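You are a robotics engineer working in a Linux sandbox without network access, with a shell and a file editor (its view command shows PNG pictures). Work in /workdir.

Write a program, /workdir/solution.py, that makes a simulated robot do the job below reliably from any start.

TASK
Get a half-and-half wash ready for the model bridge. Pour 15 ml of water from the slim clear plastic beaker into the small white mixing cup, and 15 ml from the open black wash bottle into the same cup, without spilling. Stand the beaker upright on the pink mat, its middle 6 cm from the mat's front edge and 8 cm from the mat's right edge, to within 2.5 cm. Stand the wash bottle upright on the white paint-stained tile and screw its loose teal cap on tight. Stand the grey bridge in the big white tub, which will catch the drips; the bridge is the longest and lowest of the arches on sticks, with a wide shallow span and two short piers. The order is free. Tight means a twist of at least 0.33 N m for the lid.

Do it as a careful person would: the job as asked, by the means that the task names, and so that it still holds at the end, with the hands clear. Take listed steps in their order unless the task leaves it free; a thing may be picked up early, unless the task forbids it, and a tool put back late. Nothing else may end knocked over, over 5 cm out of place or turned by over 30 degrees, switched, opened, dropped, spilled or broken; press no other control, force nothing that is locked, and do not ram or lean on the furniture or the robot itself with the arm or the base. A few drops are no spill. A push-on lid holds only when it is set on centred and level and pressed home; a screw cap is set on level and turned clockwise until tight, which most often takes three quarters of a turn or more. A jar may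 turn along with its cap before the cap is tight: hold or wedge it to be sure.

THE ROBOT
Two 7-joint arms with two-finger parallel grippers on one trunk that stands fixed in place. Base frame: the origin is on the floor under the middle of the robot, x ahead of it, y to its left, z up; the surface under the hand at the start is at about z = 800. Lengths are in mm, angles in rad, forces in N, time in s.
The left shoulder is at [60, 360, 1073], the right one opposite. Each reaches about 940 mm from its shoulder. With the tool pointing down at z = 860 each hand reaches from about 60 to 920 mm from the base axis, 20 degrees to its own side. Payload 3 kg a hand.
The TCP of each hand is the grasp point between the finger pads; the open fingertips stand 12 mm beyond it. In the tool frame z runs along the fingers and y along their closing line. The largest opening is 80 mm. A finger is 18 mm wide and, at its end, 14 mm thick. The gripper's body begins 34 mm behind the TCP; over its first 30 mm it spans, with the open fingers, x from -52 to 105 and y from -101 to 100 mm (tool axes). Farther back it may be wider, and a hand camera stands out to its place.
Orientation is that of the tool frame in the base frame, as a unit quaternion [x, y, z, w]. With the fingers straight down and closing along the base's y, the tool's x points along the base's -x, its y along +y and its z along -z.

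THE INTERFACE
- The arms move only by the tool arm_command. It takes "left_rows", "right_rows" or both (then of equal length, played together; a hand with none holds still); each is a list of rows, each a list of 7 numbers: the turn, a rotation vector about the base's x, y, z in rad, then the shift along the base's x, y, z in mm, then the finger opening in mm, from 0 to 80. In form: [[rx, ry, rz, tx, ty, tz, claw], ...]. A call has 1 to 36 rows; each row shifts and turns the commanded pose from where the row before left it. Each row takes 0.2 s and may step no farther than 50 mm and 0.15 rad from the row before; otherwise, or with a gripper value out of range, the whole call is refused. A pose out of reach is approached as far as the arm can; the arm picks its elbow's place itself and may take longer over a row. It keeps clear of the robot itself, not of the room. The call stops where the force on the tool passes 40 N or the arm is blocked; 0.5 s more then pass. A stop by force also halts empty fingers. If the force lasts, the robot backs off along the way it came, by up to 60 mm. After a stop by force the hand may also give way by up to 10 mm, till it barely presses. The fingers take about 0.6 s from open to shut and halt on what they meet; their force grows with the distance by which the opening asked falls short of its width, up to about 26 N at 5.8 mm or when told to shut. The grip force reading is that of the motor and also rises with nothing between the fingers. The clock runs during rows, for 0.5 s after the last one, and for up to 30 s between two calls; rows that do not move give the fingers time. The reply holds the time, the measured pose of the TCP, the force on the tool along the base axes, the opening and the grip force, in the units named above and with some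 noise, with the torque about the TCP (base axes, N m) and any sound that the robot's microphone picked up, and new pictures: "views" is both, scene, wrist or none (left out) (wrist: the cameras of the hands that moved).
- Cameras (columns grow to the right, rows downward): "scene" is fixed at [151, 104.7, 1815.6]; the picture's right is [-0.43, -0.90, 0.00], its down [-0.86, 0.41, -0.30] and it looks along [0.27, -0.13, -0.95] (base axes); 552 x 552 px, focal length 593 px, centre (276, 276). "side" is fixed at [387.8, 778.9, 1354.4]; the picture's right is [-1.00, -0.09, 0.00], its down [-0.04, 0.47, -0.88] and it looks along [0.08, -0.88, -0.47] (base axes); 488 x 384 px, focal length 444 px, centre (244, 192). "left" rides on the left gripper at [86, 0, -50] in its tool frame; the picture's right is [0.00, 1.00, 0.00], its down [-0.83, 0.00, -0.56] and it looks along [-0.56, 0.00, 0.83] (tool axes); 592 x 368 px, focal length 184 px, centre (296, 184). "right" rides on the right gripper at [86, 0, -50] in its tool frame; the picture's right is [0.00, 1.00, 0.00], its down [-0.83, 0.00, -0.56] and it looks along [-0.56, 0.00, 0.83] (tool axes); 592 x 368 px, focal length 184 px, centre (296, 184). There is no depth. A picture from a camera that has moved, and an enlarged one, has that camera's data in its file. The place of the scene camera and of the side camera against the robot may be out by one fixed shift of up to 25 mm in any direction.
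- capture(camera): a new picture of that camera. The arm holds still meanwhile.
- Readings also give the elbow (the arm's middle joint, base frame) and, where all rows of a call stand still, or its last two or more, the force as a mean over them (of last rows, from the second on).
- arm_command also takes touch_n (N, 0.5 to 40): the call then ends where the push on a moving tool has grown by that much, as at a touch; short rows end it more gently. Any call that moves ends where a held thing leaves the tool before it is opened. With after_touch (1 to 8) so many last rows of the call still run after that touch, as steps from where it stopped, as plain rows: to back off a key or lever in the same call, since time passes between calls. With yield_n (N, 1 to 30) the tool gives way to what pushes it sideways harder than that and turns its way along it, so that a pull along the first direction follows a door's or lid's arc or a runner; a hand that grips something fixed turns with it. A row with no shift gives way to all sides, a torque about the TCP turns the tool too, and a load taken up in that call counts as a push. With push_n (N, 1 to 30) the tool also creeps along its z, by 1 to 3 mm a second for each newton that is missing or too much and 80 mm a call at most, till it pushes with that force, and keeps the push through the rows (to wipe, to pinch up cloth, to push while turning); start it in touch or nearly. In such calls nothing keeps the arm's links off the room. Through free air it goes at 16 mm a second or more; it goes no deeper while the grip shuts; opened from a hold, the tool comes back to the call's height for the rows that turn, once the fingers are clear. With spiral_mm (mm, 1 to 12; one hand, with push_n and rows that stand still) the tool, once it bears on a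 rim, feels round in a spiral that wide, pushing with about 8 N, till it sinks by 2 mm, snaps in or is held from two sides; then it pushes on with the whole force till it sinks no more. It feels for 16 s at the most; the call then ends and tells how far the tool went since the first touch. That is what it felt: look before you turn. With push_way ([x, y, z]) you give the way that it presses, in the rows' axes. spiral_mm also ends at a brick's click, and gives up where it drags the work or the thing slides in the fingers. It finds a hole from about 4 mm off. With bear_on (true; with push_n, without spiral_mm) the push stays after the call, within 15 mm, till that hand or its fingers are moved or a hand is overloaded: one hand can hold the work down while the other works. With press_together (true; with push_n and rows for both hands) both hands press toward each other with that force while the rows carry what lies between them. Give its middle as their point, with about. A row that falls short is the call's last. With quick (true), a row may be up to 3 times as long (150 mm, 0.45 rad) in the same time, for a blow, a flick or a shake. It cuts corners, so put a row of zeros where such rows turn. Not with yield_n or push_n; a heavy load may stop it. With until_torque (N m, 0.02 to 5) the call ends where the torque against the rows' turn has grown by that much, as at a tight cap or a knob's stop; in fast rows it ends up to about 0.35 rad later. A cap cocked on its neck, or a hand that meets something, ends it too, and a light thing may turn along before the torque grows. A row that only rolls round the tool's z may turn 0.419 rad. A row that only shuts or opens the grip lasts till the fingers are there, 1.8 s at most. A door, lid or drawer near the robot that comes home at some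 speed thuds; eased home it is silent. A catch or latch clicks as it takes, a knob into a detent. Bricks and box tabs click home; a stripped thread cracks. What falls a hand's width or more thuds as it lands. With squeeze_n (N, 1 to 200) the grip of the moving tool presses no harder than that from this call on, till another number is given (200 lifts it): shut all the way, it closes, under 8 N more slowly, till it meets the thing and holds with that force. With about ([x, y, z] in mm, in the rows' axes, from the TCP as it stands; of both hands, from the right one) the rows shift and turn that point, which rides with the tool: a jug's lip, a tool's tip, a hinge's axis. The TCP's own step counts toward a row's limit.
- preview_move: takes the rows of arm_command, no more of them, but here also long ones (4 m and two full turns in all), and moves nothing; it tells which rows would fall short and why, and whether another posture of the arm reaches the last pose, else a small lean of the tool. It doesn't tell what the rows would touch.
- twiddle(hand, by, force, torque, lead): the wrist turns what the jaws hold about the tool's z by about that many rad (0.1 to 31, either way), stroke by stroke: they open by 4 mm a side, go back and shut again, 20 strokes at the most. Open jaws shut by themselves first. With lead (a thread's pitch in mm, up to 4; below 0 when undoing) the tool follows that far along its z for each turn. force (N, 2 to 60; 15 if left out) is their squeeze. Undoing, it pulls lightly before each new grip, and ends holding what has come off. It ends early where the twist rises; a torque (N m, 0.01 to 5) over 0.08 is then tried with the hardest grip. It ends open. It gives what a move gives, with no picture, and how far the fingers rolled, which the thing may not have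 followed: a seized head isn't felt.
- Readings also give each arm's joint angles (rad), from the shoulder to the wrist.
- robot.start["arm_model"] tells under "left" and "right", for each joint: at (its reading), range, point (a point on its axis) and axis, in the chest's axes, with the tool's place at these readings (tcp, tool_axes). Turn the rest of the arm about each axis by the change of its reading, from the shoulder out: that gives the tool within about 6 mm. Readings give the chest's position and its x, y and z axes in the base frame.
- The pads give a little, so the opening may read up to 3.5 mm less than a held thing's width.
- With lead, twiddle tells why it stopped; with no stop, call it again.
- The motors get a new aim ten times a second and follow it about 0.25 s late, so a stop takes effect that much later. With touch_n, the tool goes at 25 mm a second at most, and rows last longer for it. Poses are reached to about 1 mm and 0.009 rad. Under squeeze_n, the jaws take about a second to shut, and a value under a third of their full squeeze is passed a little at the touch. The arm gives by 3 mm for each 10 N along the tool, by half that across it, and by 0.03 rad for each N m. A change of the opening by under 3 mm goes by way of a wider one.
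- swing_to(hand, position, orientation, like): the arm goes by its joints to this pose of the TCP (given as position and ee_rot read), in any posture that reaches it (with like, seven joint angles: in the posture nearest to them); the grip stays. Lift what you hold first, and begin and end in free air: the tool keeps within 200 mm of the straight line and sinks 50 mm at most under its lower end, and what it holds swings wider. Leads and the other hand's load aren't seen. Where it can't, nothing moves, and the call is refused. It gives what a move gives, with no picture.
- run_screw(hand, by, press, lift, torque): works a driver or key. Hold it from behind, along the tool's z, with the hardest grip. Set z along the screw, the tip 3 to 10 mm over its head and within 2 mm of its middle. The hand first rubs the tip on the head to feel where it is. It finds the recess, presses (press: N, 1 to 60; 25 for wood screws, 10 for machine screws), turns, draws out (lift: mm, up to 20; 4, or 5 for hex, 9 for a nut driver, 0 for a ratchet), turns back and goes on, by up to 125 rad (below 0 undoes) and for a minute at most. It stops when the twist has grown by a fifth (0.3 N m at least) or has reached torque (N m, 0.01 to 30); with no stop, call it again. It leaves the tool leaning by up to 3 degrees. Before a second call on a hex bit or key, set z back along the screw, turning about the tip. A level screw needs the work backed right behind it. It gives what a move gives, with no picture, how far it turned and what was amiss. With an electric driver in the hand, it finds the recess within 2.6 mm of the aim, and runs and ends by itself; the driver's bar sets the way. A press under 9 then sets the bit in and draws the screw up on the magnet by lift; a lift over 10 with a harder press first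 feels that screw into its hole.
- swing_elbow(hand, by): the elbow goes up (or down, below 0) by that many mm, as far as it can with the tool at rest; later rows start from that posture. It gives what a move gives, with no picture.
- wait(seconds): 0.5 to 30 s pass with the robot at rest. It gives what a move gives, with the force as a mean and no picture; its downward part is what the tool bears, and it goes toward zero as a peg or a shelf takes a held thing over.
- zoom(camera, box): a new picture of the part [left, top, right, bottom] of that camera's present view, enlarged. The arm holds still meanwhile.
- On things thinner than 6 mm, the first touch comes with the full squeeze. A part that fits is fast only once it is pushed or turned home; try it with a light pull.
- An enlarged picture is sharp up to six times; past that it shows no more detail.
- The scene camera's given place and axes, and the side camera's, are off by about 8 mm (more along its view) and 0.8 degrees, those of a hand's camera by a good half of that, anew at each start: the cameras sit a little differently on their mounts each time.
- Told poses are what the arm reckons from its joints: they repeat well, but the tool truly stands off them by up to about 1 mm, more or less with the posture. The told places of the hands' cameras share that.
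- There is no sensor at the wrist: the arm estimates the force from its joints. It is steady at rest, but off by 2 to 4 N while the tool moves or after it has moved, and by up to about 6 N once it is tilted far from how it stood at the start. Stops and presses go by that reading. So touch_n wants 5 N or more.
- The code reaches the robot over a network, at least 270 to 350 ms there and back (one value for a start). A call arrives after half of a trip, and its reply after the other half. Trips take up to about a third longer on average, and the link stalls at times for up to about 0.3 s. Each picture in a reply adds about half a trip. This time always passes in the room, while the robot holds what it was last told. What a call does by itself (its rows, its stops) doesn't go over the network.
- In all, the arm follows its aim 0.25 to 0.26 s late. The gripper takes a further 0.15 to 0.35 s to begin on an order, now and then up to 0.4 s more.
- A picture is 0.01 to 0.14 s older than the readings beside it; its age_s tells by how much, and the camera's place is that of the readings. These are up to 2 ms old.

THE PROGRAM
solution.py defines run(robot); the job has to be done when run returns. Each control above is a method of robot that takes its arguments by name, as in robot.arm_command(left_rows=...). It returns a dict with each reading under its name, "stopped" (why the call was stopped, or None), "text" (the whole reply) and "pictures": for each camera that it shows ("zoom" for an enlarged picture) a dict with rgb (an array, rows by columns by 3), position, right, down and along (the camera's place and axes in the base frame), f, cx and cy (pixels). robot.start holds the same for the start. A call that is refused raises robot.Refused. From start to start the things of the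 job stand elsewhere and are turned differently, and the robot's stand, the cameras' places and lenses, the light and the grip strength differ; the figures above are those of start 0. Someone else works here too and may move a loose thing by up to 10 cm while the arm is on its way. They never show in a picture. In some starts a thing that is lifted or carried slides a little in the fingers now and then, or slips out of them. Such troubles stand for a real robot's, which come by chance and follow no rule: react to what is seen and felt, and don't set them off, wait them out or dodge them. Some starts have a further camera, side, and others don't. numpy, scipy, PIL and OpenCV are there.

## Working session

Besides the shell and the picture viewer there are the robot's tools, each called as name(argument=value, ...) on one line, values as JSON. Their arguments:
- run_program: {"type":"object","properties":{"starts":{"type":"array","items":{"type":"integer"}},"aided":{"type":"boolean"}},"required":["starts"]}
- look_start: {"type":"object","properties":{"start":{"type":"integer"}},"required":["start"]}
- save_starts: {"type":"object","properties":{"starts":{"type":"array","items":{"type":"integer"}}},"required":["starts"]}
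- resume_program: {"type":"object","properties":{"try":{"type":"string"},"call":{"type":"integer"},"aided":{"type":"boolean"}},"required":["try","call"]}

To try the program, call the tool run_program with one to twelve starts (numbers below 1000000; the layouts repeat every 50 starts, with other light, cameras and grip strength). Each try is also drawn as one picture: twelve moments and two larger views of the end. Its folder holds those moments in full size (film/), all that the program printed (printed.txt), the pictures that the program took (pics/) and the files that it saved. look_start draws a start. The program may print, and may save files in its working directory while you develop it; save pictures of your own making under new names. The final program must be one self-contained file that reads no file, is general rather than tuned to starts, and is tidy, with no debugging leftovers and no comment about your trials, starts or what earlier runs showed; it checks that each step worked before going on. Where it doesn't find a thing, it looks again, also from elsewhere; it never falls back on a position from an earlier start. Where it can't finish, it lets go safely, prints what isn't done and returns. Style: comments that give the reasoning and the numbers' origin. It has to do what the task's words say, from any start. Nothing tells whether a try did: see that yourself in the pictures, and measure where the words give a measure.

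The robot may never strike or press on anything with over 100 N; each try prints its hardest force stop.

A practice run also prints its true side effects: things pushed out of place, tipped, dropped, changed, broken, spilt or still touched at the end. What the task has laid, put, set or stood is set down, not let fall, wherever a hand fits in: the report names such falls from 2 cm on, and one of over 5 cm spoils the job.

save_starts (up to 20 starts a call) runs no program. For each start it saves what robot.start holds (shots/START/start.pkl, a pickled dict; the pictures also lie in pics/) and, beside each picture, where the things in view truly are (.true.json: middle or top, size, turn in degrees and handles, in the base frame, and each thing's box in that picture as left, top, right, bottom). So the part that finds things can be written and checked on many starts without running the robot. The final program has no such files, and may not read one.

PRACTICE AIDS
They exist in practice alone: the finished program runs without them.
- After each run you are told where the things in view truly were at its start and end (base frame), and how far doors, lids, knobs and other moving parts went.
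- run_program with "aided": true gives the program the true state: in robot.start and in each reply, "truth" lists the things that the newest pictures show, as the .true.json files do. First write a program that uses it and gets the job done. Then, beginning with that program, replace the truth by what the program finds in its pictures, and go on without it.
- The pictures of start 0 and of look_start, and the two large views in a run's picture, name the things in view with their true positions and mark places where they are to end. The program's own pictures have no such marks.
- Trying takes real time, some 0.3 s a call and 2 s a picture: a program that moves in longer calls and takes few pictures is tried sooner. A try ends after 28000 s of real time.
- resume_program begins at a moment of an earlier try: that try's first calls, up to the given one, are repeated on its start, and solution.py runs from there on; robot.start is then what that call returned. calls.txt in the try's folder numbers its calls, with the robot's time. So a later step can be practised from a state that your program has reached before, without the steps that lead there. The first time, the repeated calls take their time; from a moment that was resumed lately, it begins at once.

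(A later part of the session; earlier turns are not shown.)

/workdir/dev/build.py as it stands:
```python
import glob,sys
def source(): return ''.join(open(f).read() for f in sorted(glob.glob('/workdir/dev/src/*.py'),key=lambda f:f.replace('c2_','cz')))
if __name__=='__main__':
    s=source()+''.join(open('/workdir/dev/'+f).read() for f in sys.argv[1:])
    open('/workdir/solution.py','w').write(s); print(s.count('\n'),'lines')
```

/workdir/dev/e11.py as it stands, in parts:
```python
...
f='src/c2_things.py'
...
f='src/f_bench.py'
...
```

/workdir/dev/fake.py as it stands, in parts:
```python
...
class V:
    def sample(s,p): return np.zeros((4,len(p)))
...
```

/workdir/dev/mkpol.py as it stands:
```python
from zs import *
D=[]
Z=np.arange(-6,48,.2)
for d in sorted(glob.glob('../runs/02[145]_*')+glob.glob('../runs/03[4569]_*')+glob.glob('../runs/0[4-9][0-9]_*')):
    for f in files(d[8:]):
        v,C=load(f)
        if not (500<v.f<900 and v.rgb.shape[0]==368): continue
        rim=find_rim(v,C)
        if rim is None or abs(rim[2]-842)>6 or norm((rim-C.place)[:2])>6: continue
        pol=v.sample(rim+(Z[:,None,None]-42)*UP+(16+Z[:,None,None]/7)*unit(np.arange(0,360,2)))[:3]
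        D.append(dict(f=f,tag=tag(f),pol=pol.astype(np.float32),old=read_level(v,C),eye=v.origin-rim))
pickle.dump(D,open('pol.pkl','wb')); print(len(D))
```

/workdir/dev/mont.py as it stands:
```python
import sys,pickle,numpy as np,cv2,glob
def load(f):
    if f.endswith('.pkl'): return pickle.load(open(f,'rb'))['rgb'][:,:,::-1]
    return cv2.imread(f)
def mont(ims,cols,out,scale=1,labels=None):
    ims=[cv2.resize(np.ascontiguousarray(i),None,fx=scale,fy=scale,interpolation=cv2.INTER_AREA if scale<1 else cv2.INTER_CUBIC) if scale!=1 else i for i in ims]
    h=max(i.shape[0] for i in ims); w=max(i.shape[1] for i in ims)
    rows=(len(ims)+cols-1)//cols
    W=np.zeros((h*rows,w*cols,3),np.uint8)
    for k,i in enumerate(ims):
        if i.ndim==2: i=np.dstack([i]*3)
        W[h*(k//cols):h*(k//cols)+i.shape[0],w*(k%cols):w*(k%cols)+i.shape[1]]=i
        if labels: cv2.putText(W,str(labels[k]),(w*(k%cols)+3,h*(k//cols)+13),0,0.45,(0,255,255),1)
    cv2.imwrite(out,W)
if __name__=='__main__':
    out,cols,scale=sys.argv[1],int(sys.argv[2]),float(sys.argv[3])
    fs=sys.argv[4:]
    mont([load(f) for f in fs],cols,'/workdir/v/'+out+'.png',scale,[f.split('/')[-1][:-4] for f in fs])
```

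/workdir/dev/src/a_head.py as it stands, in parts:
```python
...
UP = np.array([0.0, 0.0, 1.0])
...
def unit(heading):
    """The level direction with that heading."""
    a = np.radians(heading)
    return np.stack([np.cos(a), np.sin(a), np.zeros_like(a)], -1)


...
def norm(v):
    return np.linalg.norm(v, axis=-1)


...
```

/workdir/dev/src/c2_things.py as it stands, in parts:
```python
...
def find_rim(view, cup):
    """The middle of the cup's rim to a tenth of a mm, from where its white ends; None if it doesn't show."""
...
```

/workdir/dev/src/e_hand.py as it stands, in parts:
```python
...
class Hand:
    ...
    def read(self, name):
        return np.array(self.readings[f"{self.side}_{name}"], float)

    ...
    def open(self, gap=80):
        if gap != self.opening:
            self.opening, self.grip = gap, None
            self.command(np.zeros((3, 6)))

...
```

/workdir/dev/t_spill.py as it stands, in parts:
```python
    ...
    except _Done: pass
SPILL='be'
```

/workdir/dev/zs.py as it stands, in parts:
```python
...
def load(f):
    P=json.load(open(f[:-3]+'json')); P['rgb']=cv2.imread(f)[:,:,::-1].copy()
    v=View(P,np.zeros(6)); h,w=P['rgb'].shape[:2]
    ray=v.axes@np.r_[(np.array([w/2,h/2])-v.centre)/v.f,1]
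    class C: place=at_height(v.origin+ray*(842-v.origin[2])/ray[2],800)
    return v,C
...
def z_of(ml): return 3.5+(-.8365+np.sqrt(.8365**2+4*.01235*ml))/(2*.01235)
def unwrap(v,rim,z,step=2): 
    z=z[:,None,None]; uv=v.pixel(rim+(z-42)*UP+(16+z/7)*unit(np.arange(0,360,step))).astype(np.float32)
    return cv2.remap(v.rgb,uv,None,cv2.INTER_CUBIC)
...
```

```bash
cd /workdir/dev; python3 mkpol.py; cat > pn.py <<'E'
from zs import *
D={d['tag']:d for d in pickle.load(open('pol.pkl','rb'))}
def pan(t,lo,hi,marks=(),label=''):
    d=D[t]; v,C=load(d['f']); rim=find_rim(v,C); k=200/(hi-lo); z=np.arange(hi,lo,-1/k)
    im=unwrap(v,rim,z,1.6)[:,:,::-1]; im=np.uint8(255*(im/(2*np.median(im[:20]))).clip(0,1)**.8)
    L,B,Pk,_=v.sample(rim+(z[:,None,None]-42)*UP+(16+z[:,None,None]/7)*unit(np.arange(0,360,2)))
    g=np.full((len(z),85,3),255,np.uint8); l=np.median(L,1); b=np.median(B,1)
    for y in range(int(lo)+1,int(hi)+1): g[min(int((hi-y)*k),len(z)-1)]=140 if y%5==0 else 230
    cv2.polylines(g,[np.int32(np.c_[70+(l-l[0])*50,np.arange(len(z))])],False,(0,0,0))
    cv2.polylines(g,[np.int32(np.c_[55+(b-b[0])*200,np.arange(len(z))])],False,(255,0,0))
    im=np.hstack([im,g])
    for m,c in zip(marks or [z_of(d['old'] or 0)],((0,0,255),(0,255,0),(255,255,0))):
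        if lo<m<hi: im[int((hi-m)*k),::7]=c
    return im,t+' %.1f '%(d['old'] or 0)+label
if __name__=='__main__':
    T=[t for t,d in D.items() if t[:3] in('045','046') and 12<(d['old'] or 0)<19.5 and d['eye'][2]<110 and norm(d['eye'][:2])<20]
    T+=[t for t,d in D.items() if t[:7] in('034/202','035/214','036/181','035/206','043/222','041/223','034/208','044/232') and 11<(d['old'] or 0)<21 and norm(d['eye'][:2])<20]
    P=[pan(t,11,27) for t in T[:36]]
    mont([p[0] for p in P],6,'../v/p.png',1,[p[1] for p in P])
E
python3 pn.py
```

```text
370
```

View /workdir/v/p.png

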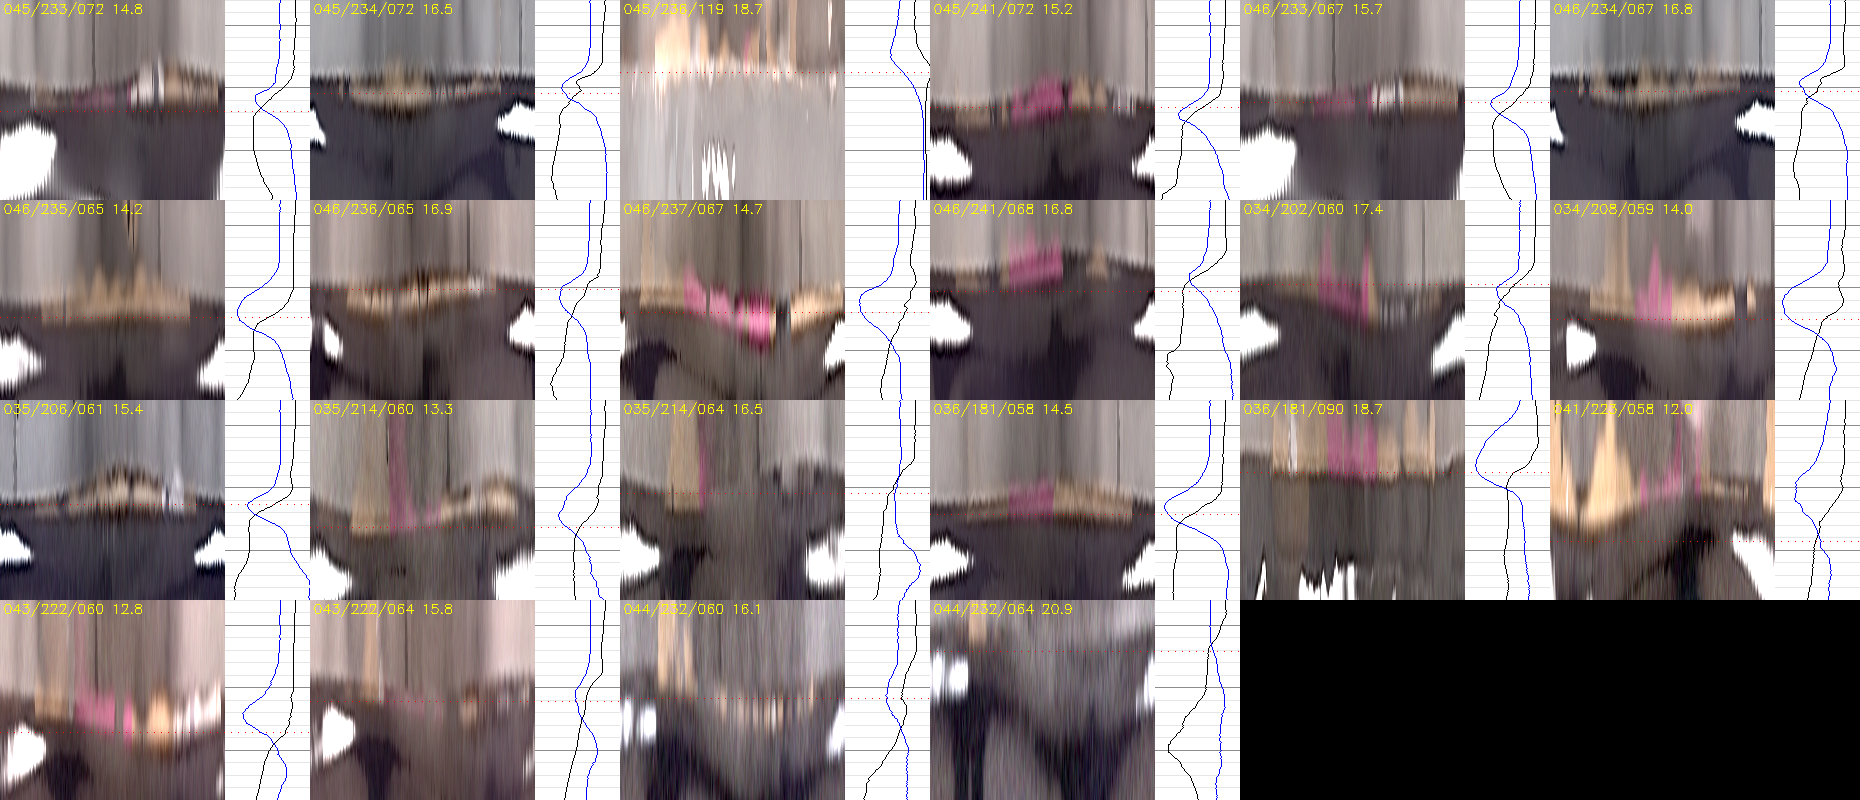

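```bash
cd /workdir/dev; cat > showpol2.py <<'E'
from zs import *
D=pickle.load(open('pol.pkl','rb')); Z=np.arange(-6,48,.2)
D=[d for d in D if d['old'] is not None and np.median(d['pol'][0,238])-np.median(d['pol'][0,30])>.9]; D.sort(key=lambda d:d['old'])
ims=[]
for k in (1.2,2):
    F=np.array([d['pol'][0]+k*d['pol'][1] for d in D]); S=np.median(F[:,6:]-F[:,:-6],2)
    i=cv2.resize(np.uint8(np.clip(90+S.T[::-1]*400,0,255)),None,fx=7,fy=2,interpolation=cv2.INTER_NEAREST); i=np.dstack([i]*3)
    for j,d in enumerate(D): i[int((47.2-z_of(d['old']))*10),7*j+2:7*j+4]=(0,0,255)
    ims.append(i)
    low=np.array([d['old']<9 for d in D]); np.set_printoptions(precision=2,suppress=True,linewidth=220)
    print(Z[3:-3][110::5]); print(np.percentile(S[low][:,110::5],[0,50,100],axis=0))
mont(ims,1,'../v/p.png')
E
python3 showpol2.py
```

```text
[16.6 17.6 18.6 19.6 20.6 21.6 22.6 23.6 24.6 25.6 26.6 27.6 28.6 29.6 30.6 31.6 32.6 33.6 34.6 35.6 36.6 37.6 38.6 39.6 40.6 41.6 42.6 43.6 44.6 45.6 46.6]
[[ 0.01  0.01  0.01  0.01  0.01  0.01  0.01  0.01  0.01 -0.01 -0.03 -0.05 -0.09 -0.08 -0.01  0.08  0.14  0.15  0.09  0.06  0.02  0.01  0.01  0.02  0.01  0.03  0.03  0.05 -0.01 -0.04 -0.54]
 [ 0.03  0.03  0.02  0.02  0.02  0.02  0.02  0.02  0.02  0.01 -0.01 -0.04 -0.07 -0.05  0.03  0.1   0.17  0.17  0.13  0.09  0.06  0.04  0.04  0.04  0.05  0.06  0.06  0.08  0.07  0.04 -0.3 ]
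 [ 0.05  0.04  0.04  0.04  0.04  0.04  0.04  0.04  0.04  0.04  0.02 -0.   -0.03 -0.    0.07  0.13  0.2   0.2   0.15  0.12  0.1   0.07  0.05  0.08  0.11  0.14  0.08  0.1   0.12  0.14 -0.13]]
[16.6 17.6 18.6 19.6 20.6 21.6 22.6 23.6 24.6 25.6 26.6 27.6 28.6 29.6 30.6 31.6 32.6 33.6 34.6 35.6 36.6 37.6 38.6 39.6 40.6 41.6 42.6 43.6 44.6 45.6 46.6]
[[ 0.02  0.01  0.01  0.    0.    0.01  0.01  0.01  0.   -0.01 -0.03 -0.05 -0.09 -0.08 -0.01  0.08  0.14  0.15  0.09  0.07  0.02  0.01  0.    0.02  0.01  0.03  0.04  0.05 -0.01 -0.07 -0.7 ]
 [ 0.04  0.03  0.03  0.02  0.02  0.02  0.02  0.02  0.02  0.01 -0.01 -0.04 -0.07 -0.05  0.03  0.11  0.17  0.18  0.13  0.09  0.06  0.04  0.04  0.04  0.05  0.06  0.07  0.09  0.07  0.03 -0.41]
 [ 0.07  0.05  0.06  0.04  0.05  0.05  0.04  0.04  0.04  0.04  0.03  0.   -0.03 -0.    0.08  0.14  0.2   0.21  0.15  0.12  0.1   0.07  0.06  0.08  0.11  0.14  0.08  0.1   0.11  0.13 -0.18]]
```

View /workdir/v/p.png

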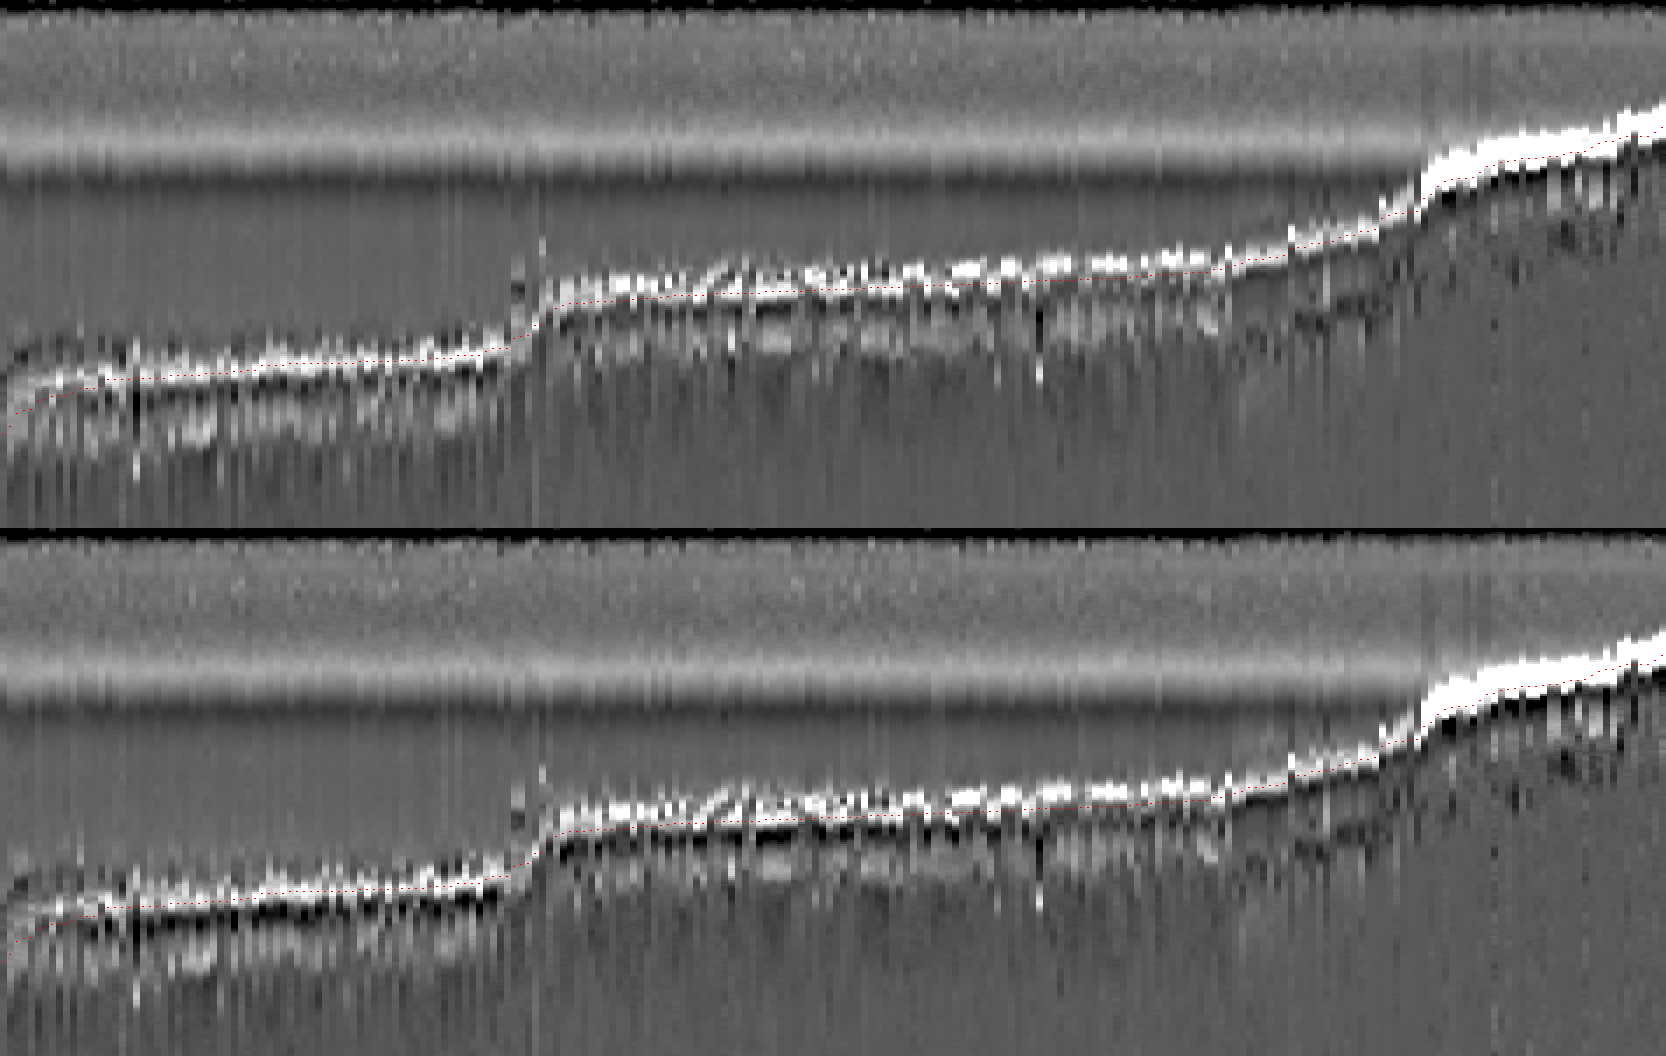

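```bash
cd /workdir/dev; cat > ev2.py <<'E'
from zs import *
np.set_printoptions(precision=2,suppress=True,linewidth=220)
D=pickle.load(open('pol.pkl','rb')); Z=np.arange(-6,48,.2)
def sim(tilts,onset,rate,drain):
    p=0;o=[]
    for t in tilts:
        e=max((t-onset)*rate-p,1e-6); p+=e-1/(1/e+drain); o.append(p)
    return np.array(o)
W=[]
for run,L in itertools.groupby(D,key=lambda d:d['tag'][:7]):
    L=list(L); t=open(os.path.dirname(L[0]['f'])+'/../printed.txt').read()
    tl=[float(a) for a in re.findall(r'bo ([\d.]+):',t)]
    if run[:3] in('045','046'): tl=[71.2,75.4]
    n=[int(d['tag'][-3:]) for d in L]; g=np.r_[np.flatnonzero(np.diff(n)>14),len(n)-1][0]+1
    if len(tl)!=g: continue
    for j,(d,m) in enumerate(zip(L,sim(tl,66.94,2.19,.2))): d['exp']=m; d['j']=j; W.append(d)
WALL=([25.5,29,33,37,42],[.02,-.07,.19,.04,.06])
def level(d,k=2,h=3,q=50,thr=.07,win=3,mode='cen'):
    F=d['pol'][0]+k*d['pol'][1]; z=Z[h:-h]; St=(F[2*h:]-F[:-2*h])
    S=(np.percentile(St,q,1) if q else St.clip(-.6,.6).mean(1))*3/h-np.interp(z,*WALL); S[z>39]=0
    over=np.flatnonzero(S>thr)
    if not len(over): return np.nan
    top=z[over[-1]]; m=(z<=top+1)&(z>top-win)
    if mode=='top': return top
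    if mode=='max': return z[m][S[m].argmax()]
    if mode=='flank': return z[S>=.6*S[m].max()][-1]
    w=np.maximum(S[m],0)**2; return w@z[m]/w.sum()
def report(name,f):
    z=np.array([f(d) for d in W]); e=np.array([d['exp'] for d in W]); j=np.array([d['j'] for d in W]); r=z-z_of(e)
    o=[]
    for s in (j==0,j==1,j>1):
        x=r[s]; md=np.nanmedian(x); o.append('med %.2f rms %.2f out %d'%(md,np.sqrt(np.nanmean(np.minimum((x-md)**2,4))),(~(np.abs(x-md)<2.5)).sum()))
    inc=(r[1:]-r[:-1])[j[1:]>1]; i1=(r[1:]-r[:-1])[j[1:]==1]
    print(name,' | '.join(o),'| d12 %.2f topup %.2f %.2f'%(np.sqrt(np.nanmean(np.minimum((i1-np.nanmedian(i1))**2,4))),np.nanmedian(inc),np.nanstd(inc)))
    return r
if __name__=='__main__':
    print(len(W)); report('old',lambda d:z_of(d['old'] or 0))
    for k in (1,1.5,2,3):
        for mode in ('cen','max','flank','top'): report('k%.1f %-5s'%(k,mode),lambda d:level(d,k=k,mode=mode))
    for k in (1,1.5,2):
        report('mean k%.1f'%k,lambda d:level(d,k=k,q=0)); report('win4 k%.1f'%k,lambda d:level(d,k=k,win=4.5)); report('h5   k%.1f'%k,lambda d:level(d,k=k,h=5,win=4.5,thr=.06))
E
python3 ev2.py
```

```text
132
old med -0.10 rms 1.18 out 10 | med -0.11 rms 1.11 out 4 | med 0.05 rms 1.11 out 3 | d12 1.02 topup 0.29 1.02
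k1.0 cen   med 0.55 rms 1.04 out 4 | med 0.84 rms 1.19 out 3 | med 1.38 rms 1.13 out 3 | d12 1.05 topup 0.87 1.30
k1.0 max   med 0.12 rms 1.08 out 5 | med 0.40 rms 1.20 out 6 | med 1.42 rms 1.14 out 3 | d12 1.12 topup 0.94 1.35
k1.0 flank med 1.12 rms 1.10 out 4 | med 1.17 rms 1.22 out 4 | med 2.03 rms 1.11 out 3 | d12 1.07 topup 0.52 1.33
k1.0 top   med 1.68 rms 1.10 out 3 | med 2.27 rms 1.15 out 4 | med 2.50 rms 1.14 out 3 | d12 1.04 topup 0.43 1.26
k1.5 cen   med 0.64 rms 1.07 out 4 | med 1.04 rms 1.13 out 3 | med 1.43 rms 1.11 out 3 | d12 1.06 topup 0.69 1.21
k1.5 max   med 0.48 rms 1.10 out 4 | med 0.91 rms 1.21 out 4 | med 1.43 rms 1.13 out 3 | d12 1.19 topup 0.54 1.34
k1.5 flank med 1.12 rms 1.15 out 5 | med 1.84 rms 1.20 out 3 | med 2.21 rms 1.06 out 3 | d12 1.11 topup 0.54 1.32
k1.5 top   med 1.88 rms 1.18 out 3 | med 2.47 rms 1.09 out 3 | med 2.50 rms 1.09 out 3 | d12 1.09 topup 0.28 1.19
k2.0 cen   med 0.73 rms 1.11 out 5 | med 1.52 rms 1.05 out 2 | med 1.52 rms 1.09 out 3 | d12 1.11 topup 0.21 0.93
k2.0 max   med 0.52 rms 1.15 out 5 | med 1.47 rms 1.14 out 2 | med 1.55 rms 1.10 out 3 | d12 1.19 topup 0.26 1.08
k2.0 flank med 1.28 rms 1.16 out 5 | med 2.17 rms 1.11 out 2 | med 2.21 rms 1.06 out 3 | d12 1.23 topup 0.26 0.99
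k2.0 top   med 1.92 rms 1.22 out 4 | med 2.80 rms 0.94 out 2 | med 2.62 rms 1.07 out 3 | d12 1.13 topup 0.04 0.87
k3.0 cen   med 1.70 rms 1.35 out 8 | med 1.86 rms 0.92 out 2 | med 1.56 rms 1.10 out 3 | d12 1.32 topup 0.15 0.85
k3.0 max   med 1.48 rms 1.29 out 8 | med 1.71 rms 0.97 out 2 | med 1.61 rms 1.11 out 3 | d12 1.30 topup 0.19 0.90
k3.0 flank med 2.30 rms 1.41 out 15 | med 2.40 rms 1.00 out 2 | med 2.21 rms 1.08 out 3 | d12 1.37 topup 0.08 0.92
k3.0 top   med 2.92 rms 1.38 out 7 | med 3.20 rms 0.85 out 2 | med 2.70 rms 1.06 out 3 | d12 1.30 topup -0.35 0.88
mean k1.0 med 0.55 rms 1.02 out 5 | med 0.79 rms 1.24 out 5 | med 1.57 rms 1.10 out 3 | d12 1.04 topup 0.89 1.33
win4 k1.0 med 0.25 rms 1.03 out 3 | med 0.51 rms 1.18 out 4 | med 1.37 rms 1.17 out 3 | d12 1.01 topup 0.93 1.38
h5   k1.0 med 0.32 rms 1.04 out 3 | med 0.57 rms 1.18 out 4 | med 1.45 rms 1.14 out 3 | d12 0.99 topup 0.96 1.42
mean k1.5 med 0.65 rms 1.04 out 5 | med 1.41 rms 1.17 out 3 | med 1.60 rms 1.09 out 3 | d12 1.15 topup 0.60 1.14
win4 k1.5 med 0.46 rms 1.08 out 3 | med 0.80 rms 1.12 out 4 | med 1.43 rms 1.11 out 3 | d12 0.96 topup 0.84 1.25
h5   k1.5 med 0.56 rms 1.10 out 5 | med 0.73 rms 1.11 out 4 | med 1.50 rms 1.13 out 3 | d12 0.98 topup 0.79 1.28
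mean k2.0 med 0.87 rms 1.13 out 8 | med 1.99 rms 1.06 out 2 | med 1.65 rms 1.08 out 3 | d12 1.21 topup 0.23 0.86
win4 k2.0 med 0.65 rms 1.11 out 6 | med 1.08 rms 1.07 out 2 | med 1.52 rms 1.09 out 3 | d12 0.98 topup 0.65 1.09
h5   k2.0 med 0.71 rms 1.12 out 6 | med 1.22 rms 1.03 out 2 | med 1.56 rms 1.09 out 3 | d12 0.99 topup 0.61 1.06
```

```bash
cd /workdir/dev; cat > ev3.py <<'E'
from ev2 import *
for r in ('045','046'):
  for j in (0,1):
    L=[d for d in W if d['tag'][:3]==r and d['j']==j]; print(r,j,[d['tag'][4:7] for d in L])
    for name,f in dict(old=lambda d:z_of(d['old']),k1=lambda d:level(d,k=1,win=4.5),k2=level,k2w=lambda d:level(d,win=4.5),k3=lambda d:level(d,k=3)).items():
        z=np.array([f(d) for d in L]); print('   ',name,z.round(1),'sd %.2f'%z[np.abs(z-np.median(z))<4].std())
print([(d['tag'],level(d)) for d in D if d['old'] is None])
T=pickle.load(open('gt.pkl','rb')); DD={d['tag']:d for d in D}; R={}
for t,(w,v) in T.items():
    d=DD[t]
    if t[:3]>='034' and v>3 and np.median(d['pol'][0,238])-np.median(d['pol'][0,40])<.9: R.setdefault(w,[]).append(d['old']-v/1.1)
X=np.array([[np.mean(v),z_of(DD[w]['old']),level(DD[w],k=1,win=4.5),level(DD[w]),level(DD[w],win=4.5),level(DD[w],k=3),level(DD[w],k=3,mode='top'),DD[w].get('exp',15)] for w,v in R.items()])
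print(len(X),X.mean(0),X.std(0),np.corrcoef(X.T)[0],(X[:,1:]*1.2-X[:,:1]).std(0),sep='\n')
E
python3 ev3.py; sed -i "s/^SPILL='be'/SPILL='bo'/" t_spill.py; python3 build.py wrap.py t_spill.py
```

```text
045 0 ['232', '234', '241']
    old [ 4.5 10.8 11. ] sd 0.10
    k1 [ 6.3 11.6 11. ] sd 0.29
    k2 [ 5.6 12.5 11.1] sd 0.70
    k2w [ 4.6 12.4 11.1] sd 0.65
    k3 [14.1 13.4 11.2] sd 1.23
045 1 ['232', '234', '241']
    old [13.3 19.5 18.4] sd 0.55
    k1 [17.  20.9 18.5] sd 1.62
    k2 [20.3 21.1 18.7] sd 1.01
    k2w [20.3 21.1 18.7] sd 1.00
    k3 [20.3 21.1 18.8] sd 0.96
046 0 ['233', '234', '236', '241']
    old [10.8  9.8 10.8 11.4] sd 0.57
    k1 [10.9 10.7 10.7 11.3] sd 0.25
    k2 [11.1 11.6 10.8 11.4] sd 0.30
    k2w [11.1 11.5 10.8 11.4] sd 0.28
    k3 [11.3 12.8 10.8 11.5] sd 0.72
046 1 ['233', '234', '236', '241']
    old [18.8 19.7 19.8 19.7] sd 0.41
    k1 [19.  21.1 20.1 21.5] sd 0.95
    k2 [19.3 21.2 20.5 21.7] sd 0.90
    k2w [19.3 21.2 20.5 21.7] sd 0.90
    k3 [19.5 21.2 20.6 21.9] sd 0.88
[('044/238/098', np.float64(28.669400975445946)), ('045/233/055', np.float64(28.60455064478885)), ('045/233/060', np.float64(28.573123312798145)), ('045/236/058', np.float64(28.915157715189203)), ('045/237/056', np.float64(28.64700977594211)), ('045/237/061', np.float64(28.624148888538013)), ('045/238/055', nan), ('045/238/060', np.float64(28.488286504831315)), ('045/238/073', nan), ('046/232/062', np.float64(28.564380028559448)), ('046/232/069', np.float64(28.774738688688565)), ('046/235/053', np.float64(28.508275622156216)), ('046/235/060', np.float64(28.697161942693285)), ('046/237/062', np.float64(28.63050584153871))]
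28
[14.88 18.41 19.16 20.14 19.59 20.46 21.88 15.09]
[1.35 1.24 1.41 1.19 1.26 1.06 0.81 0.46]
[1.   0.48 0.57 0.43 0.56 0.48 0.52 0.11]
[1.46 1.44 1.49 1.35 1.34 1.19 1.4 ]
1810 lines
```

run_program(starts=[232,233,234,235,239,241], aided=true)

```text
start 232: the program ran to its end; ended at 112 s after 55 calls; force stops 0; side effects: wash pot tipped; spilled 14 ml or g; wash pot is still touched; something was spilt; picture: runs/047_start232/film.png
truly, at the start (base frame, mm): water beaker middle [404.0, -160.0, 836.0], turned 178.0 degrees; mixing cup middle [480.0, -190.0, 821.0], turned 118.0 degrees; craft mat middle [850.0, 20.0, 792.0], turned -90.0 degrees; wash bottle middle [483.0, -88.0, 845.0], turned 118.0 degrees; palette tile middle [430.0, 67.0, 803.0], turned -60.0 degrees; low model bridge arch middle [821.0, 159.0, 810.0], turned -104.0 degrees; slop tub middle [368.0, 266.0, 840.0], turned 102.0 degrees; booth fan switch middle [756.0, 142.0, 1181.0], turned to -24.0 degrees (shut -24.0, open 24.0); booth light switch middle [770.0, 88.0, 1181.0], turned to 24.0 degrees (shut -24.0, open 24.0); left-hand brick wing wall middle [782.0, 324.0, 811.0], turned -121.0 degrees; left-hand stone wing wall middle [737.0, 385.0, 811.0], turned -85.0 degrees; right-hand stone wing wall middle [645.0, -32.0, 806.0], turned -88.0 degrees; lid middle [370.0, 170.0, 808.0], turned -90.0 degrees; stone tunnel portal middle [928.0, 255.0, 833.0], turned -92.0 degrees; brick tunnel portal middle [866.0, 362.0, 817.0], turned -63.0 degrees; left-hand stone wing wall middle [789.0, -27.0, 806.0], turned -94.0 degrees
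truly, at the end (base frame, mm): water beaker middle [404.0, -160.0, 836.0], turned 178.0 degrees; mixing cup middle [480.0, -190.0, 821.0], turned 118.0 degrees; craft mat middle [850.0, 20.0, 792.0], turned -90.0 degrees; wash bottle middle [548.0, -150.0, 945.0], turned 72.0 degrees; palette tile middle [430.0, 67.0, 803.0], turned -60.0 degrees; low model bridge arch middle [821.0, 159.0, 810.0], turned -104.0 degrees; slop tub middle [368.0, 266.0, 840.0], turned 102.0 degrees; left-hand brick wing wall middle [645.0, -174.0, 806.0], turned -87.0 degrees; right-hand brick wing wall middle [640.0, -104.0, 806.0], turned -93.0 degrees; right-hand stone wing wall middle [645.0, -32.0, 806.0], turned -88.0 degrees; flat paintbrush middle [705.0, -340.0, 806.0], turned 86.0 degrees; right-hand stone wing wall middle [790.0, -123.0, 806.0], turned -87.0 degrees; left-hand brick wing wall middle [792.0, -188.0, 806.0], turned -92.0 degrees; left-hand stone wing wall middle [789.0, -27.0, 806.0], turned -94.0 degrees; mixing cup middle [760.0, -390.0, 823.0], turned -70.0 degrees; lid middle [370.0, 170.0, 808.0], turned -90.0 degrees
truly, parts that move: booth fan switch turns from -24 (shut) to 24 (open) degrees: -24 at the start, -24 to -24 on the way, -24 at the end; booth light switch turns from -24 (shut) to 24 (open) degrees: 24 at the start, 24 to 24 on the way, 24 at the end
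bo pitch 62 shut 0.07 | start -0.19 peak 0.01 t 9.6 | start 0.08 peak -0.15 t 6.6

start 233: the program ran to its end; ended at 193 s after 89 calls; force stops 0; side effects: wash pot tipped; spilled 15 ml or g; wash pot is still touched; something was spilt; picture: runs/047_start233/film.png
truly, at the start (base frame, mm): water beaker middle [508.0, -208.0, 836.0], turned 151.0 degrees; mixing cup middle [325.0, -125.0, 821.0], turned 106.0 degrees; craft mat middle [850.0, 20.0, 792.0], turned -90.0 degrees; wash bottle middle [444.0, -56.0, 845.0], turned 37.0 degrees; palette tile middle [496.0, 91.0, 805.0], turned -29.0 degrees; low model bridge arch middle [821.0, 159.0, 810.0], turned -104.0 degrees; slop tub middle [454.0, 378.0, 840.0], turned 163.0 degrees; booth fan switch middle [756.0, 142.0, 1181.0], turned to -24.0 degrees (shut -24.0, open 24.0); booth light switch middle [770.0, 88.0, 1181.0], turned to 24.0 degrees (shut -24.0, open 24.0); flat paintbrush middle [705.0, -340.0, 806.0], turned 86.0 degrees; mixing cup middle [760.0, -390.0, 823.0], turned -70.0 degrees; left-hand brick wing wall middle [645.0, -174.0, 806.0], turned -87.0 degrees; left-hand brick wing wall middle [782.0, 323.0, 811.0], turned -121.0 degrees; left-hand stone wing wall middle [737.0, 385.0, 811.0], turned -85.0 degrees; right-hand brick wing wall middle [640.0, -105.0, 806.0], turned -93.0 degrees; stone tunnel portal middle [928.0, 255.0, 833.0], turned -92.0 degrees
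truly, at the end (base frame, mm): water beaker middle [508.0, -208.0, 836.0], turned 151.0 degrees; mixing cup middle [325.0, -125.0, 821.0], turned 106.0 degrees; craft mat middle [850.0, 20.0, 792.0], turned -90.0 degrees; wash bottle middle [401.0, -105.0, 945.0], turned 7.0 degrees; palette tile middle [496.0, 91.0, 805.0], turned -29.0 degrees; low model bridge arch middle [821.0, 159.0, 810.0], turned -104.0 degrees; slop tub middle [454.0, 378.0, 840.0], turned 163.0 degrees; right-hand brick wing wall middle [640.0, -105.0, 806.0], turned -93.0 degrees; lid middle [370.0, 170.0, 808.0], turned -90.0 degrees; left-hand brick wing wall middle [645.0, -174.0, 806.0], turned -87.0 degrees; right-hand stone wing wall middle [645.0, -32.0, 806.0], turned -88.0 degrees; flat paintbrush middle [705.0, -340.0, 806.0], turned 86.0 degrees; sponge middle [595.0, 650.0, 816.0]; right-hand stone wing wall middle [790.0, -123.0, 806.0], turned -87.0 degrees
truly, parts that move: booth fan switch turns from -24 (shut) to 24 (open) degrees: -24 at the start, -24 to -24 on the way, -24 at the end; booth light switch turns from -24 (shut) to 24 (open) degrees: 24 at the start, 24 to 24 on the way, 24 at the end; airbrush trigger slides from 0 (shut) to 4 (open) mm: -0 at the start, -0 to -0 on the way, -0 at the end
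Trouble: the bottle has slipped in the fingers
bo pitch 62 shut 0.10 | start 0.14 peak -0.52 t 9.3 | start 0.36 peak -0.23 t 6.4

start 234: the program ran to its end; ended at 117 s after 55 calls; force stops 0; side effects: wash pot tipped; spilled 16 ml or g; wash pot is still touched; something was spilt; picture: runs/047_start234/film.png
truly, at the start (base frame, mm): water beaker middle [454.0, -269.0, 836.0], turned 18.0 degrees; mixing cup middle [373.0, -317.0, 821.0], turned -66.0 degrees; craft mat middle [850.0, 70.0, 792.0], turned -90.0 degrees; wash bottle middle [338.0, -169.0, 845.0], turned -30.0 degrees; palette tile middle [393.0, -12.0, 803.0], turned 38.0 degrees; low model bridge arch middle [821.0, 209.0, 810.0], turned -104.0 degrees; slop tub middle [372.0, 459.0, 840.0], turned 112.0 degrees; booth fan switch middle [756.0, 192.0, 1181.0], turned to -24.0 degrees (shut -24.0, open 24.0); booth light switch middle [770.0, 138.0, 1181.0], turned to 24.0 degrees (shut -24.0, open 24.0); flat paintbrush middle [705.0, -290.0, 806.0], turned 86.0 degrees; mixing cup middle [760.0, -340.0, 823.0], turned -70.0 degrees; left-hand brick wing wall middle [645.0, -124.0, 806.0], turned -87.0 degrees; lid middle [370.0, 220.0, 808.0], turned -90.0 degrees; right-hand stone wing wall middle [645.0, 18.0, 806.0], turned -88.0 degrees; rinse jar middle [810.0, -470.0, 842.0], turned -90.0 degrees; left-hand brick wing wall middle [782.0, 374.0, 811.0], turned -121.0 degrees
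truly, at the end (base frame, mm): water beaker middle [454.0, -269.0, 836.0], turned 18.0 degrees; mixing cup middle [373.0, -317.0, 821.0], turned -66.0 degrees; craft mat middle [850.0, 70.0, 792.0], turned -90.0 degrees; wash bottle middle [372.0, -396.0, 946.0], turned -147.0 degrees; palette tile middle [393.0, -12.0, 803.0], turned 38.0 degrees; low model bridge arch middle [821.0, 209.0, 810.0], turned -104.0 degrees; slop tub middle [372.0, 459.0, 840.0], turned 112.0 degrees; flat paintbrush middle [705.0, -290.0, 806.0], turned 86.0 degrees; mixing cup middle [760.0, -340.0, 823.0], turned -70.0 degrees; left-hand brick wing wall middle [645.0, -124.0, 806.0], turned -87.0 degrees; sponge middle [595.0, 700.0, 816.0]
truly, parts that move: booth fan switch turns from -24 (shut) to 24 (open) degrees: -24 at the start, -24 to -24 on the way, -24 at the end; booth light switch turns from -24 (shut) to 24 (open) degrees: 24 at the start, 24 to 24 on the way, 24 at the end; airbrush trigger slides from 0 (shut) to 4 (open) mm: -0 at the start, -0 to -0 on the way, -0 at the end
bo pitch 62 shut -0.10 | start -0.20 peak -0.26 t 9.3 | start 0.35 peak -0.06 t 6.5

start 235: the program ran to its end; ended at 374 s after 157 calls; force stops 0; side effects: wash pot tipped; spilled 58 ml or g; something was spilt; picture: runs/047_start235/film.png
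truly, at the start (base frame, mm): water beaker middle [419.0, -282.0, 836.0], turned -29.0 degrees; mixing cup middle [354.0, -179.0, 821.0], turned -148.0 degrees; craft mat middle [850.0, 20.0, 792.0], turned -90.0 degrees; wash bottle middle [511.0, -227.0, 845.0], turned -20.0 degrees; palette tile middle [356.0, -58.0, 803.0], turned 8.0 degrees; low model bridge arch middle [821.0, 159.0, 810.0], turned -104.0 degrees; slop tub middle [494.0, 207.0, 840.0], turned 110.0 degrees; booth fan switch middle [756.0, 142.0, 1181.0], turned to -24.0 degrees (shut -24.0, open 24.0); booth light switch middle [770.0, 88.0, 1181.0], turned to 24.0 degrees (shut -24.0, open 24.0); flat paintbrush middle [705.0, -340.0, 806.0], turned 86.0 degrees; right-hand stone wing wall middle [645.0, -32.0, 806.0], turned -88.0 degrees; lid middle [370.0, 170.0, 808.0], turned -90.0 degrees; mixing cup middle [760.0, -390.0, 823.0], turned -70.0 degrees; left-hand brick wing wall middle [645.0, -174.0, 806.0], turned -87.0 degrees; right-hand brick wing wall middle [640.0, -104.0, 806.0], turned -93.0 degrees; left-hand brick wing wall middle [782.0, 324.0, 811.0], turned -121.0 degrees
truly, at the end (base frame, mm): water beaker middle [419.0, -282.0, 836.0], turned -29.0 degrees; mixing cup middle [354.0, -179.0, 821.0], turned -148.0 degrees; craft mat middle [850.0, 20.0, 792.0], turned -90.0 degrees; wash bottle middle [493.0, -262.0, 822.0], turned -26.0 degrees; palette tile middle [356.0, -58.0, 803.0], turned 8.0 degrees; low model bridge arch middle [821.0, 159.0, 810.0], turned -104.0 degrees; slop tub middle [494.0, 207.0, 840.0], turned 110.0 degrees; sponge middle [595.0, 650.0, 816.0]
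truly, parts that move: booth fan switch turns from -24 (shut) to 24 (open) degrees: -24 at the start, -24 to -24 on the way, -24 at the end; booth light switch turns from -24 (shut) to 24 (open) degrees: 24 at the start, 24 to 24 on the way, 24 at the end; airbrush trigger slides from 0 (shut) to 4 (open) mm: -0 at the start, -0 to -0 on the way, -0 at the end; small spray bottle trigger turns from 0 (shut) to 20 (open) degrees: -0 at the start, -0 to -0 on the way, -0 at the end
Trouble: the bottle has slipped out of the fingers
Trouble: the bottle is not in sight
Trouble: the bottle is not in sight
Trouble: the bottle is not in sight
Trouble: the bottle is not in sight
Trouble: the bottle is not in sight
Trouble: the bottle is not in sight
Not done: pour 15 ml from the wash bottle
Not done: pour 15 ml of water

start 239: the program ran to its end; ended at 116 s after 54 calls; force stops 0; side effects: wash pot tipped; spilled 16 ml or g; wash pot is still touched; something was spilt; picture: runs/047_start239/film.png
truly, at the start (base frame, mm): water beaker middle [399.0, -371.0, 836.0], turned 10.0 degrees; mixing cup middle [438.0, -216.0, 821.0], turned -144.0 degrees; craft mat middle [900.0, 70.0, 792.0], turned -90.0 degrees; wash bottle middle [473.0, 2.0, 845.0], turned 146.0 degrees; palette tile middle [550.0, 153.0, 805.0], turned -55.0 degrees; low model bridge arch middle [871.0, 209.0, 810.0], turned -104.0 degrees; slop tub middle [490.0, 359.0, 840.0], turned 49.0 degrees; booth fan switch middle [806.0, 192.0, 1181.0], turned to -24.0 degrees (shut -24.0, open 24.0); booth light switch middle [820.0, 138.0, 1181.0], turned to 24.0 degrees (shut -24.0, open 24.0); lid middle [420.0, 220.0, 808.0], turned -90.0 degrees; flat paintbrush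 middle [755.0, -290.0, 806.0], turned 86.0 degrees; mixing cup middle [810.0, -340.0, 823.0], turned -70.0 degrees; left-hand brick wing wall middle [695.0, -124.0, 806.0], turned -87.0 degrees; airbrush trigger middle [717.0, 600.0, 893.0], slid to -0.0 (shut 0.0, open 4.0); left-hand stone wing wall middle [787.0, 435.0, 811.0], turned -85.0 degrees; left-hand brick wing wall middle [832.0, 374.0, 811.0], turned -121.0 degrees
truly, at the end (base frame, mm): water beaker middle [399.0, -371.0, 836.0], turned 10.0 degrees; mixing cup middle [438.0, -216.0, 821.0], turned -144.0 degrees; craft mat middle [900.0, 70.0, 792.0], turned -90.0 degrees; wash bottle middle [513.0, -235.0, 945.0], turned -136.0 degrees; palette tile middle [550.0, 153.0, 805.0], turned -55.0 degrees; low model bridge arch middle [871.0, 209.0, 810.0], turned -104.0 degrees; slop tub middle [490.0, 359.0, 840.0], turned 49.0 degrees; left-hand brick wing wall middle [695.0, -124.0, 806.0], turned -87.0 degrees; flat paintbrush middle [755.0, -290.0, 806.0], turned 86.0 degrees; right-hand brick wing wall middle [690.0, -54.0, 806.0], turned -93.0 degrees; mixing cup middle [810.0, -340.0, 823.0], turned -70.0 degrees; right-hand stone wing wall middle [695.0, 18.0, 806.0], turned -88.0 degrees; left-hand brick wing wall middle [842.0, -138.0, 806.0], turned -92.0 degrees; right-hand stone wing wall middle [840.0, -73.0, 806.0], turned -87.0 degrees; rinse jar middle [860.0, -470.0, 842.0], turned -90.0 degrees
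truly, parts that move: booth fan switch turns from -24 (shut) to 24 (open) degrees: -24 at the start, -24 to -24 on the way, -24 at the end; booth light switch turns from -24 (shut) to 24 (open) degrees: 24 at the start, 24 to 24 on the way, 24 at the end; airbrush trigger slides from 0 (shut) to 4 (open) mm: -0 at the start, -0 to -0 on the way, -0 at the end
bo pitch 62 shut 0.05 | start -0.10 peak -0.16 t 9.3 | start 0.18 peak -0.12 t 6.7

start 241: the program ran to its end; ended at 125 s after 56 calls; force stops 0; side effects: wash pot tipped; spilled 12 ml or g; wash pot is still touched; something was spilt; picture: runs/047_start241/film.png
truly, at the start (base frame, mm): water beaker middle [410.0, -152.0, 836.0], turned 168.0 degrees; mixing cup middle [408.0, -70.0, 821.0], turned -56.0 degrees; craft mat middle [900.0, 70.0, 792.0], turned -90.0 degrees; wash bottle middle [547.0, -192.0, 845.0], turned 51.0 degrees; palette tile middle [384.0, 127.0, 803.0], turned 76.0 degrees; low model bridge arch middle [872.0, 209.0, 810.0], turned -104.0 degrees; slop tub middle [544.0, 181.0, 840.0], turned 176.0 degrees; booth fan switch middle [806.0, 192.0, 1181.0], turned to -24.0 degrees (shut -24.0, open 24.0); booth light switch middle [820.0, 138.0, 1181.0], turned to 24.0 degrees (shut -24.0, open 24.0); flat paintbrush middle [755.0, -290.0, 806.0], turned 86.0 degrees; lid middle [420.0, 220.0, 808.0], turned -90.0 degrees; right-hand stone wing wall middle [695.0, 18.0, 806.0], turned -88.0 degrees; left-hand brick wing wall middle [695.0, -124.0, 806.0], turned -87.0 degrees; mixing cup middle [810.0, -340.0, 823.0], turned -70.0 degrees; right-hand brick wing wall middle [690.0, -55.0, 806.0], turned -93.0 degrees
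truly, at the end (base frame, mm): water beaker middle [410.0, -152.0, 836.0], turned 168.0 degrees; mixing cup middle [408.0, -70.0, 821.0], turned -56.0 degrees; craft mat middle [900.0, 70.0, 792.0], turned -90.0 degrees; wash bottle middle [476.0, -109.0, 945.0], turned 110.0 degrees; palette tile middle [384.0, 127.0, 803.0], turned 76.0 degrees; low model bridge arch middle [872.0, 209.0, 810.0], turned -104.0 degrees; slop tub middle [544.0, 181.0, 840.0], turned 176.0 degrees; left-hand brick wing wall middle [695.0, -124.0, 806.0], turned -87.0 degrees; right-hand brick wing wall middle [690.0, -55.0, 806.0], turned -93.0 degrees; right-hand stone wing wall middle [695.0, 18.0, 806.0], turned -88.0 degrees; flat paintbrush middle [755.0, -290.0, 806.0], turned 86.0 degrees; lid middle [420.0, 220.0, 808.0], turned -90.0 degrees; right-hand stone wing wall middle [840.0, -73.0, 806.0], turned -87.0 degrees; left-hand brick wing wall middle [842.0, -138.0, 806.0], turned -92.0 degrees; mixing cup middle [810.0, -340.0, 823.0], turned -70.0 degrees; left-hand stone wing wall middle [839.0, 23.0, 806.0], turned -94.0 degrees
truly, parts that move: booth fan switch turns from -24 (shut) to 24 (open) degrees: -24 at the start, -24 to -24 on the way, -24 at the end; booth light switch turns from -24 (shut) to 24 (open) degrees: 24 at the start, 24 to 24 on the way, 24 at the end
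bo pitch 62 shut 0.01 | start 0.15 peak -0.16 t 9.7 | start 0.13 peak -0.15 t 7.0
```

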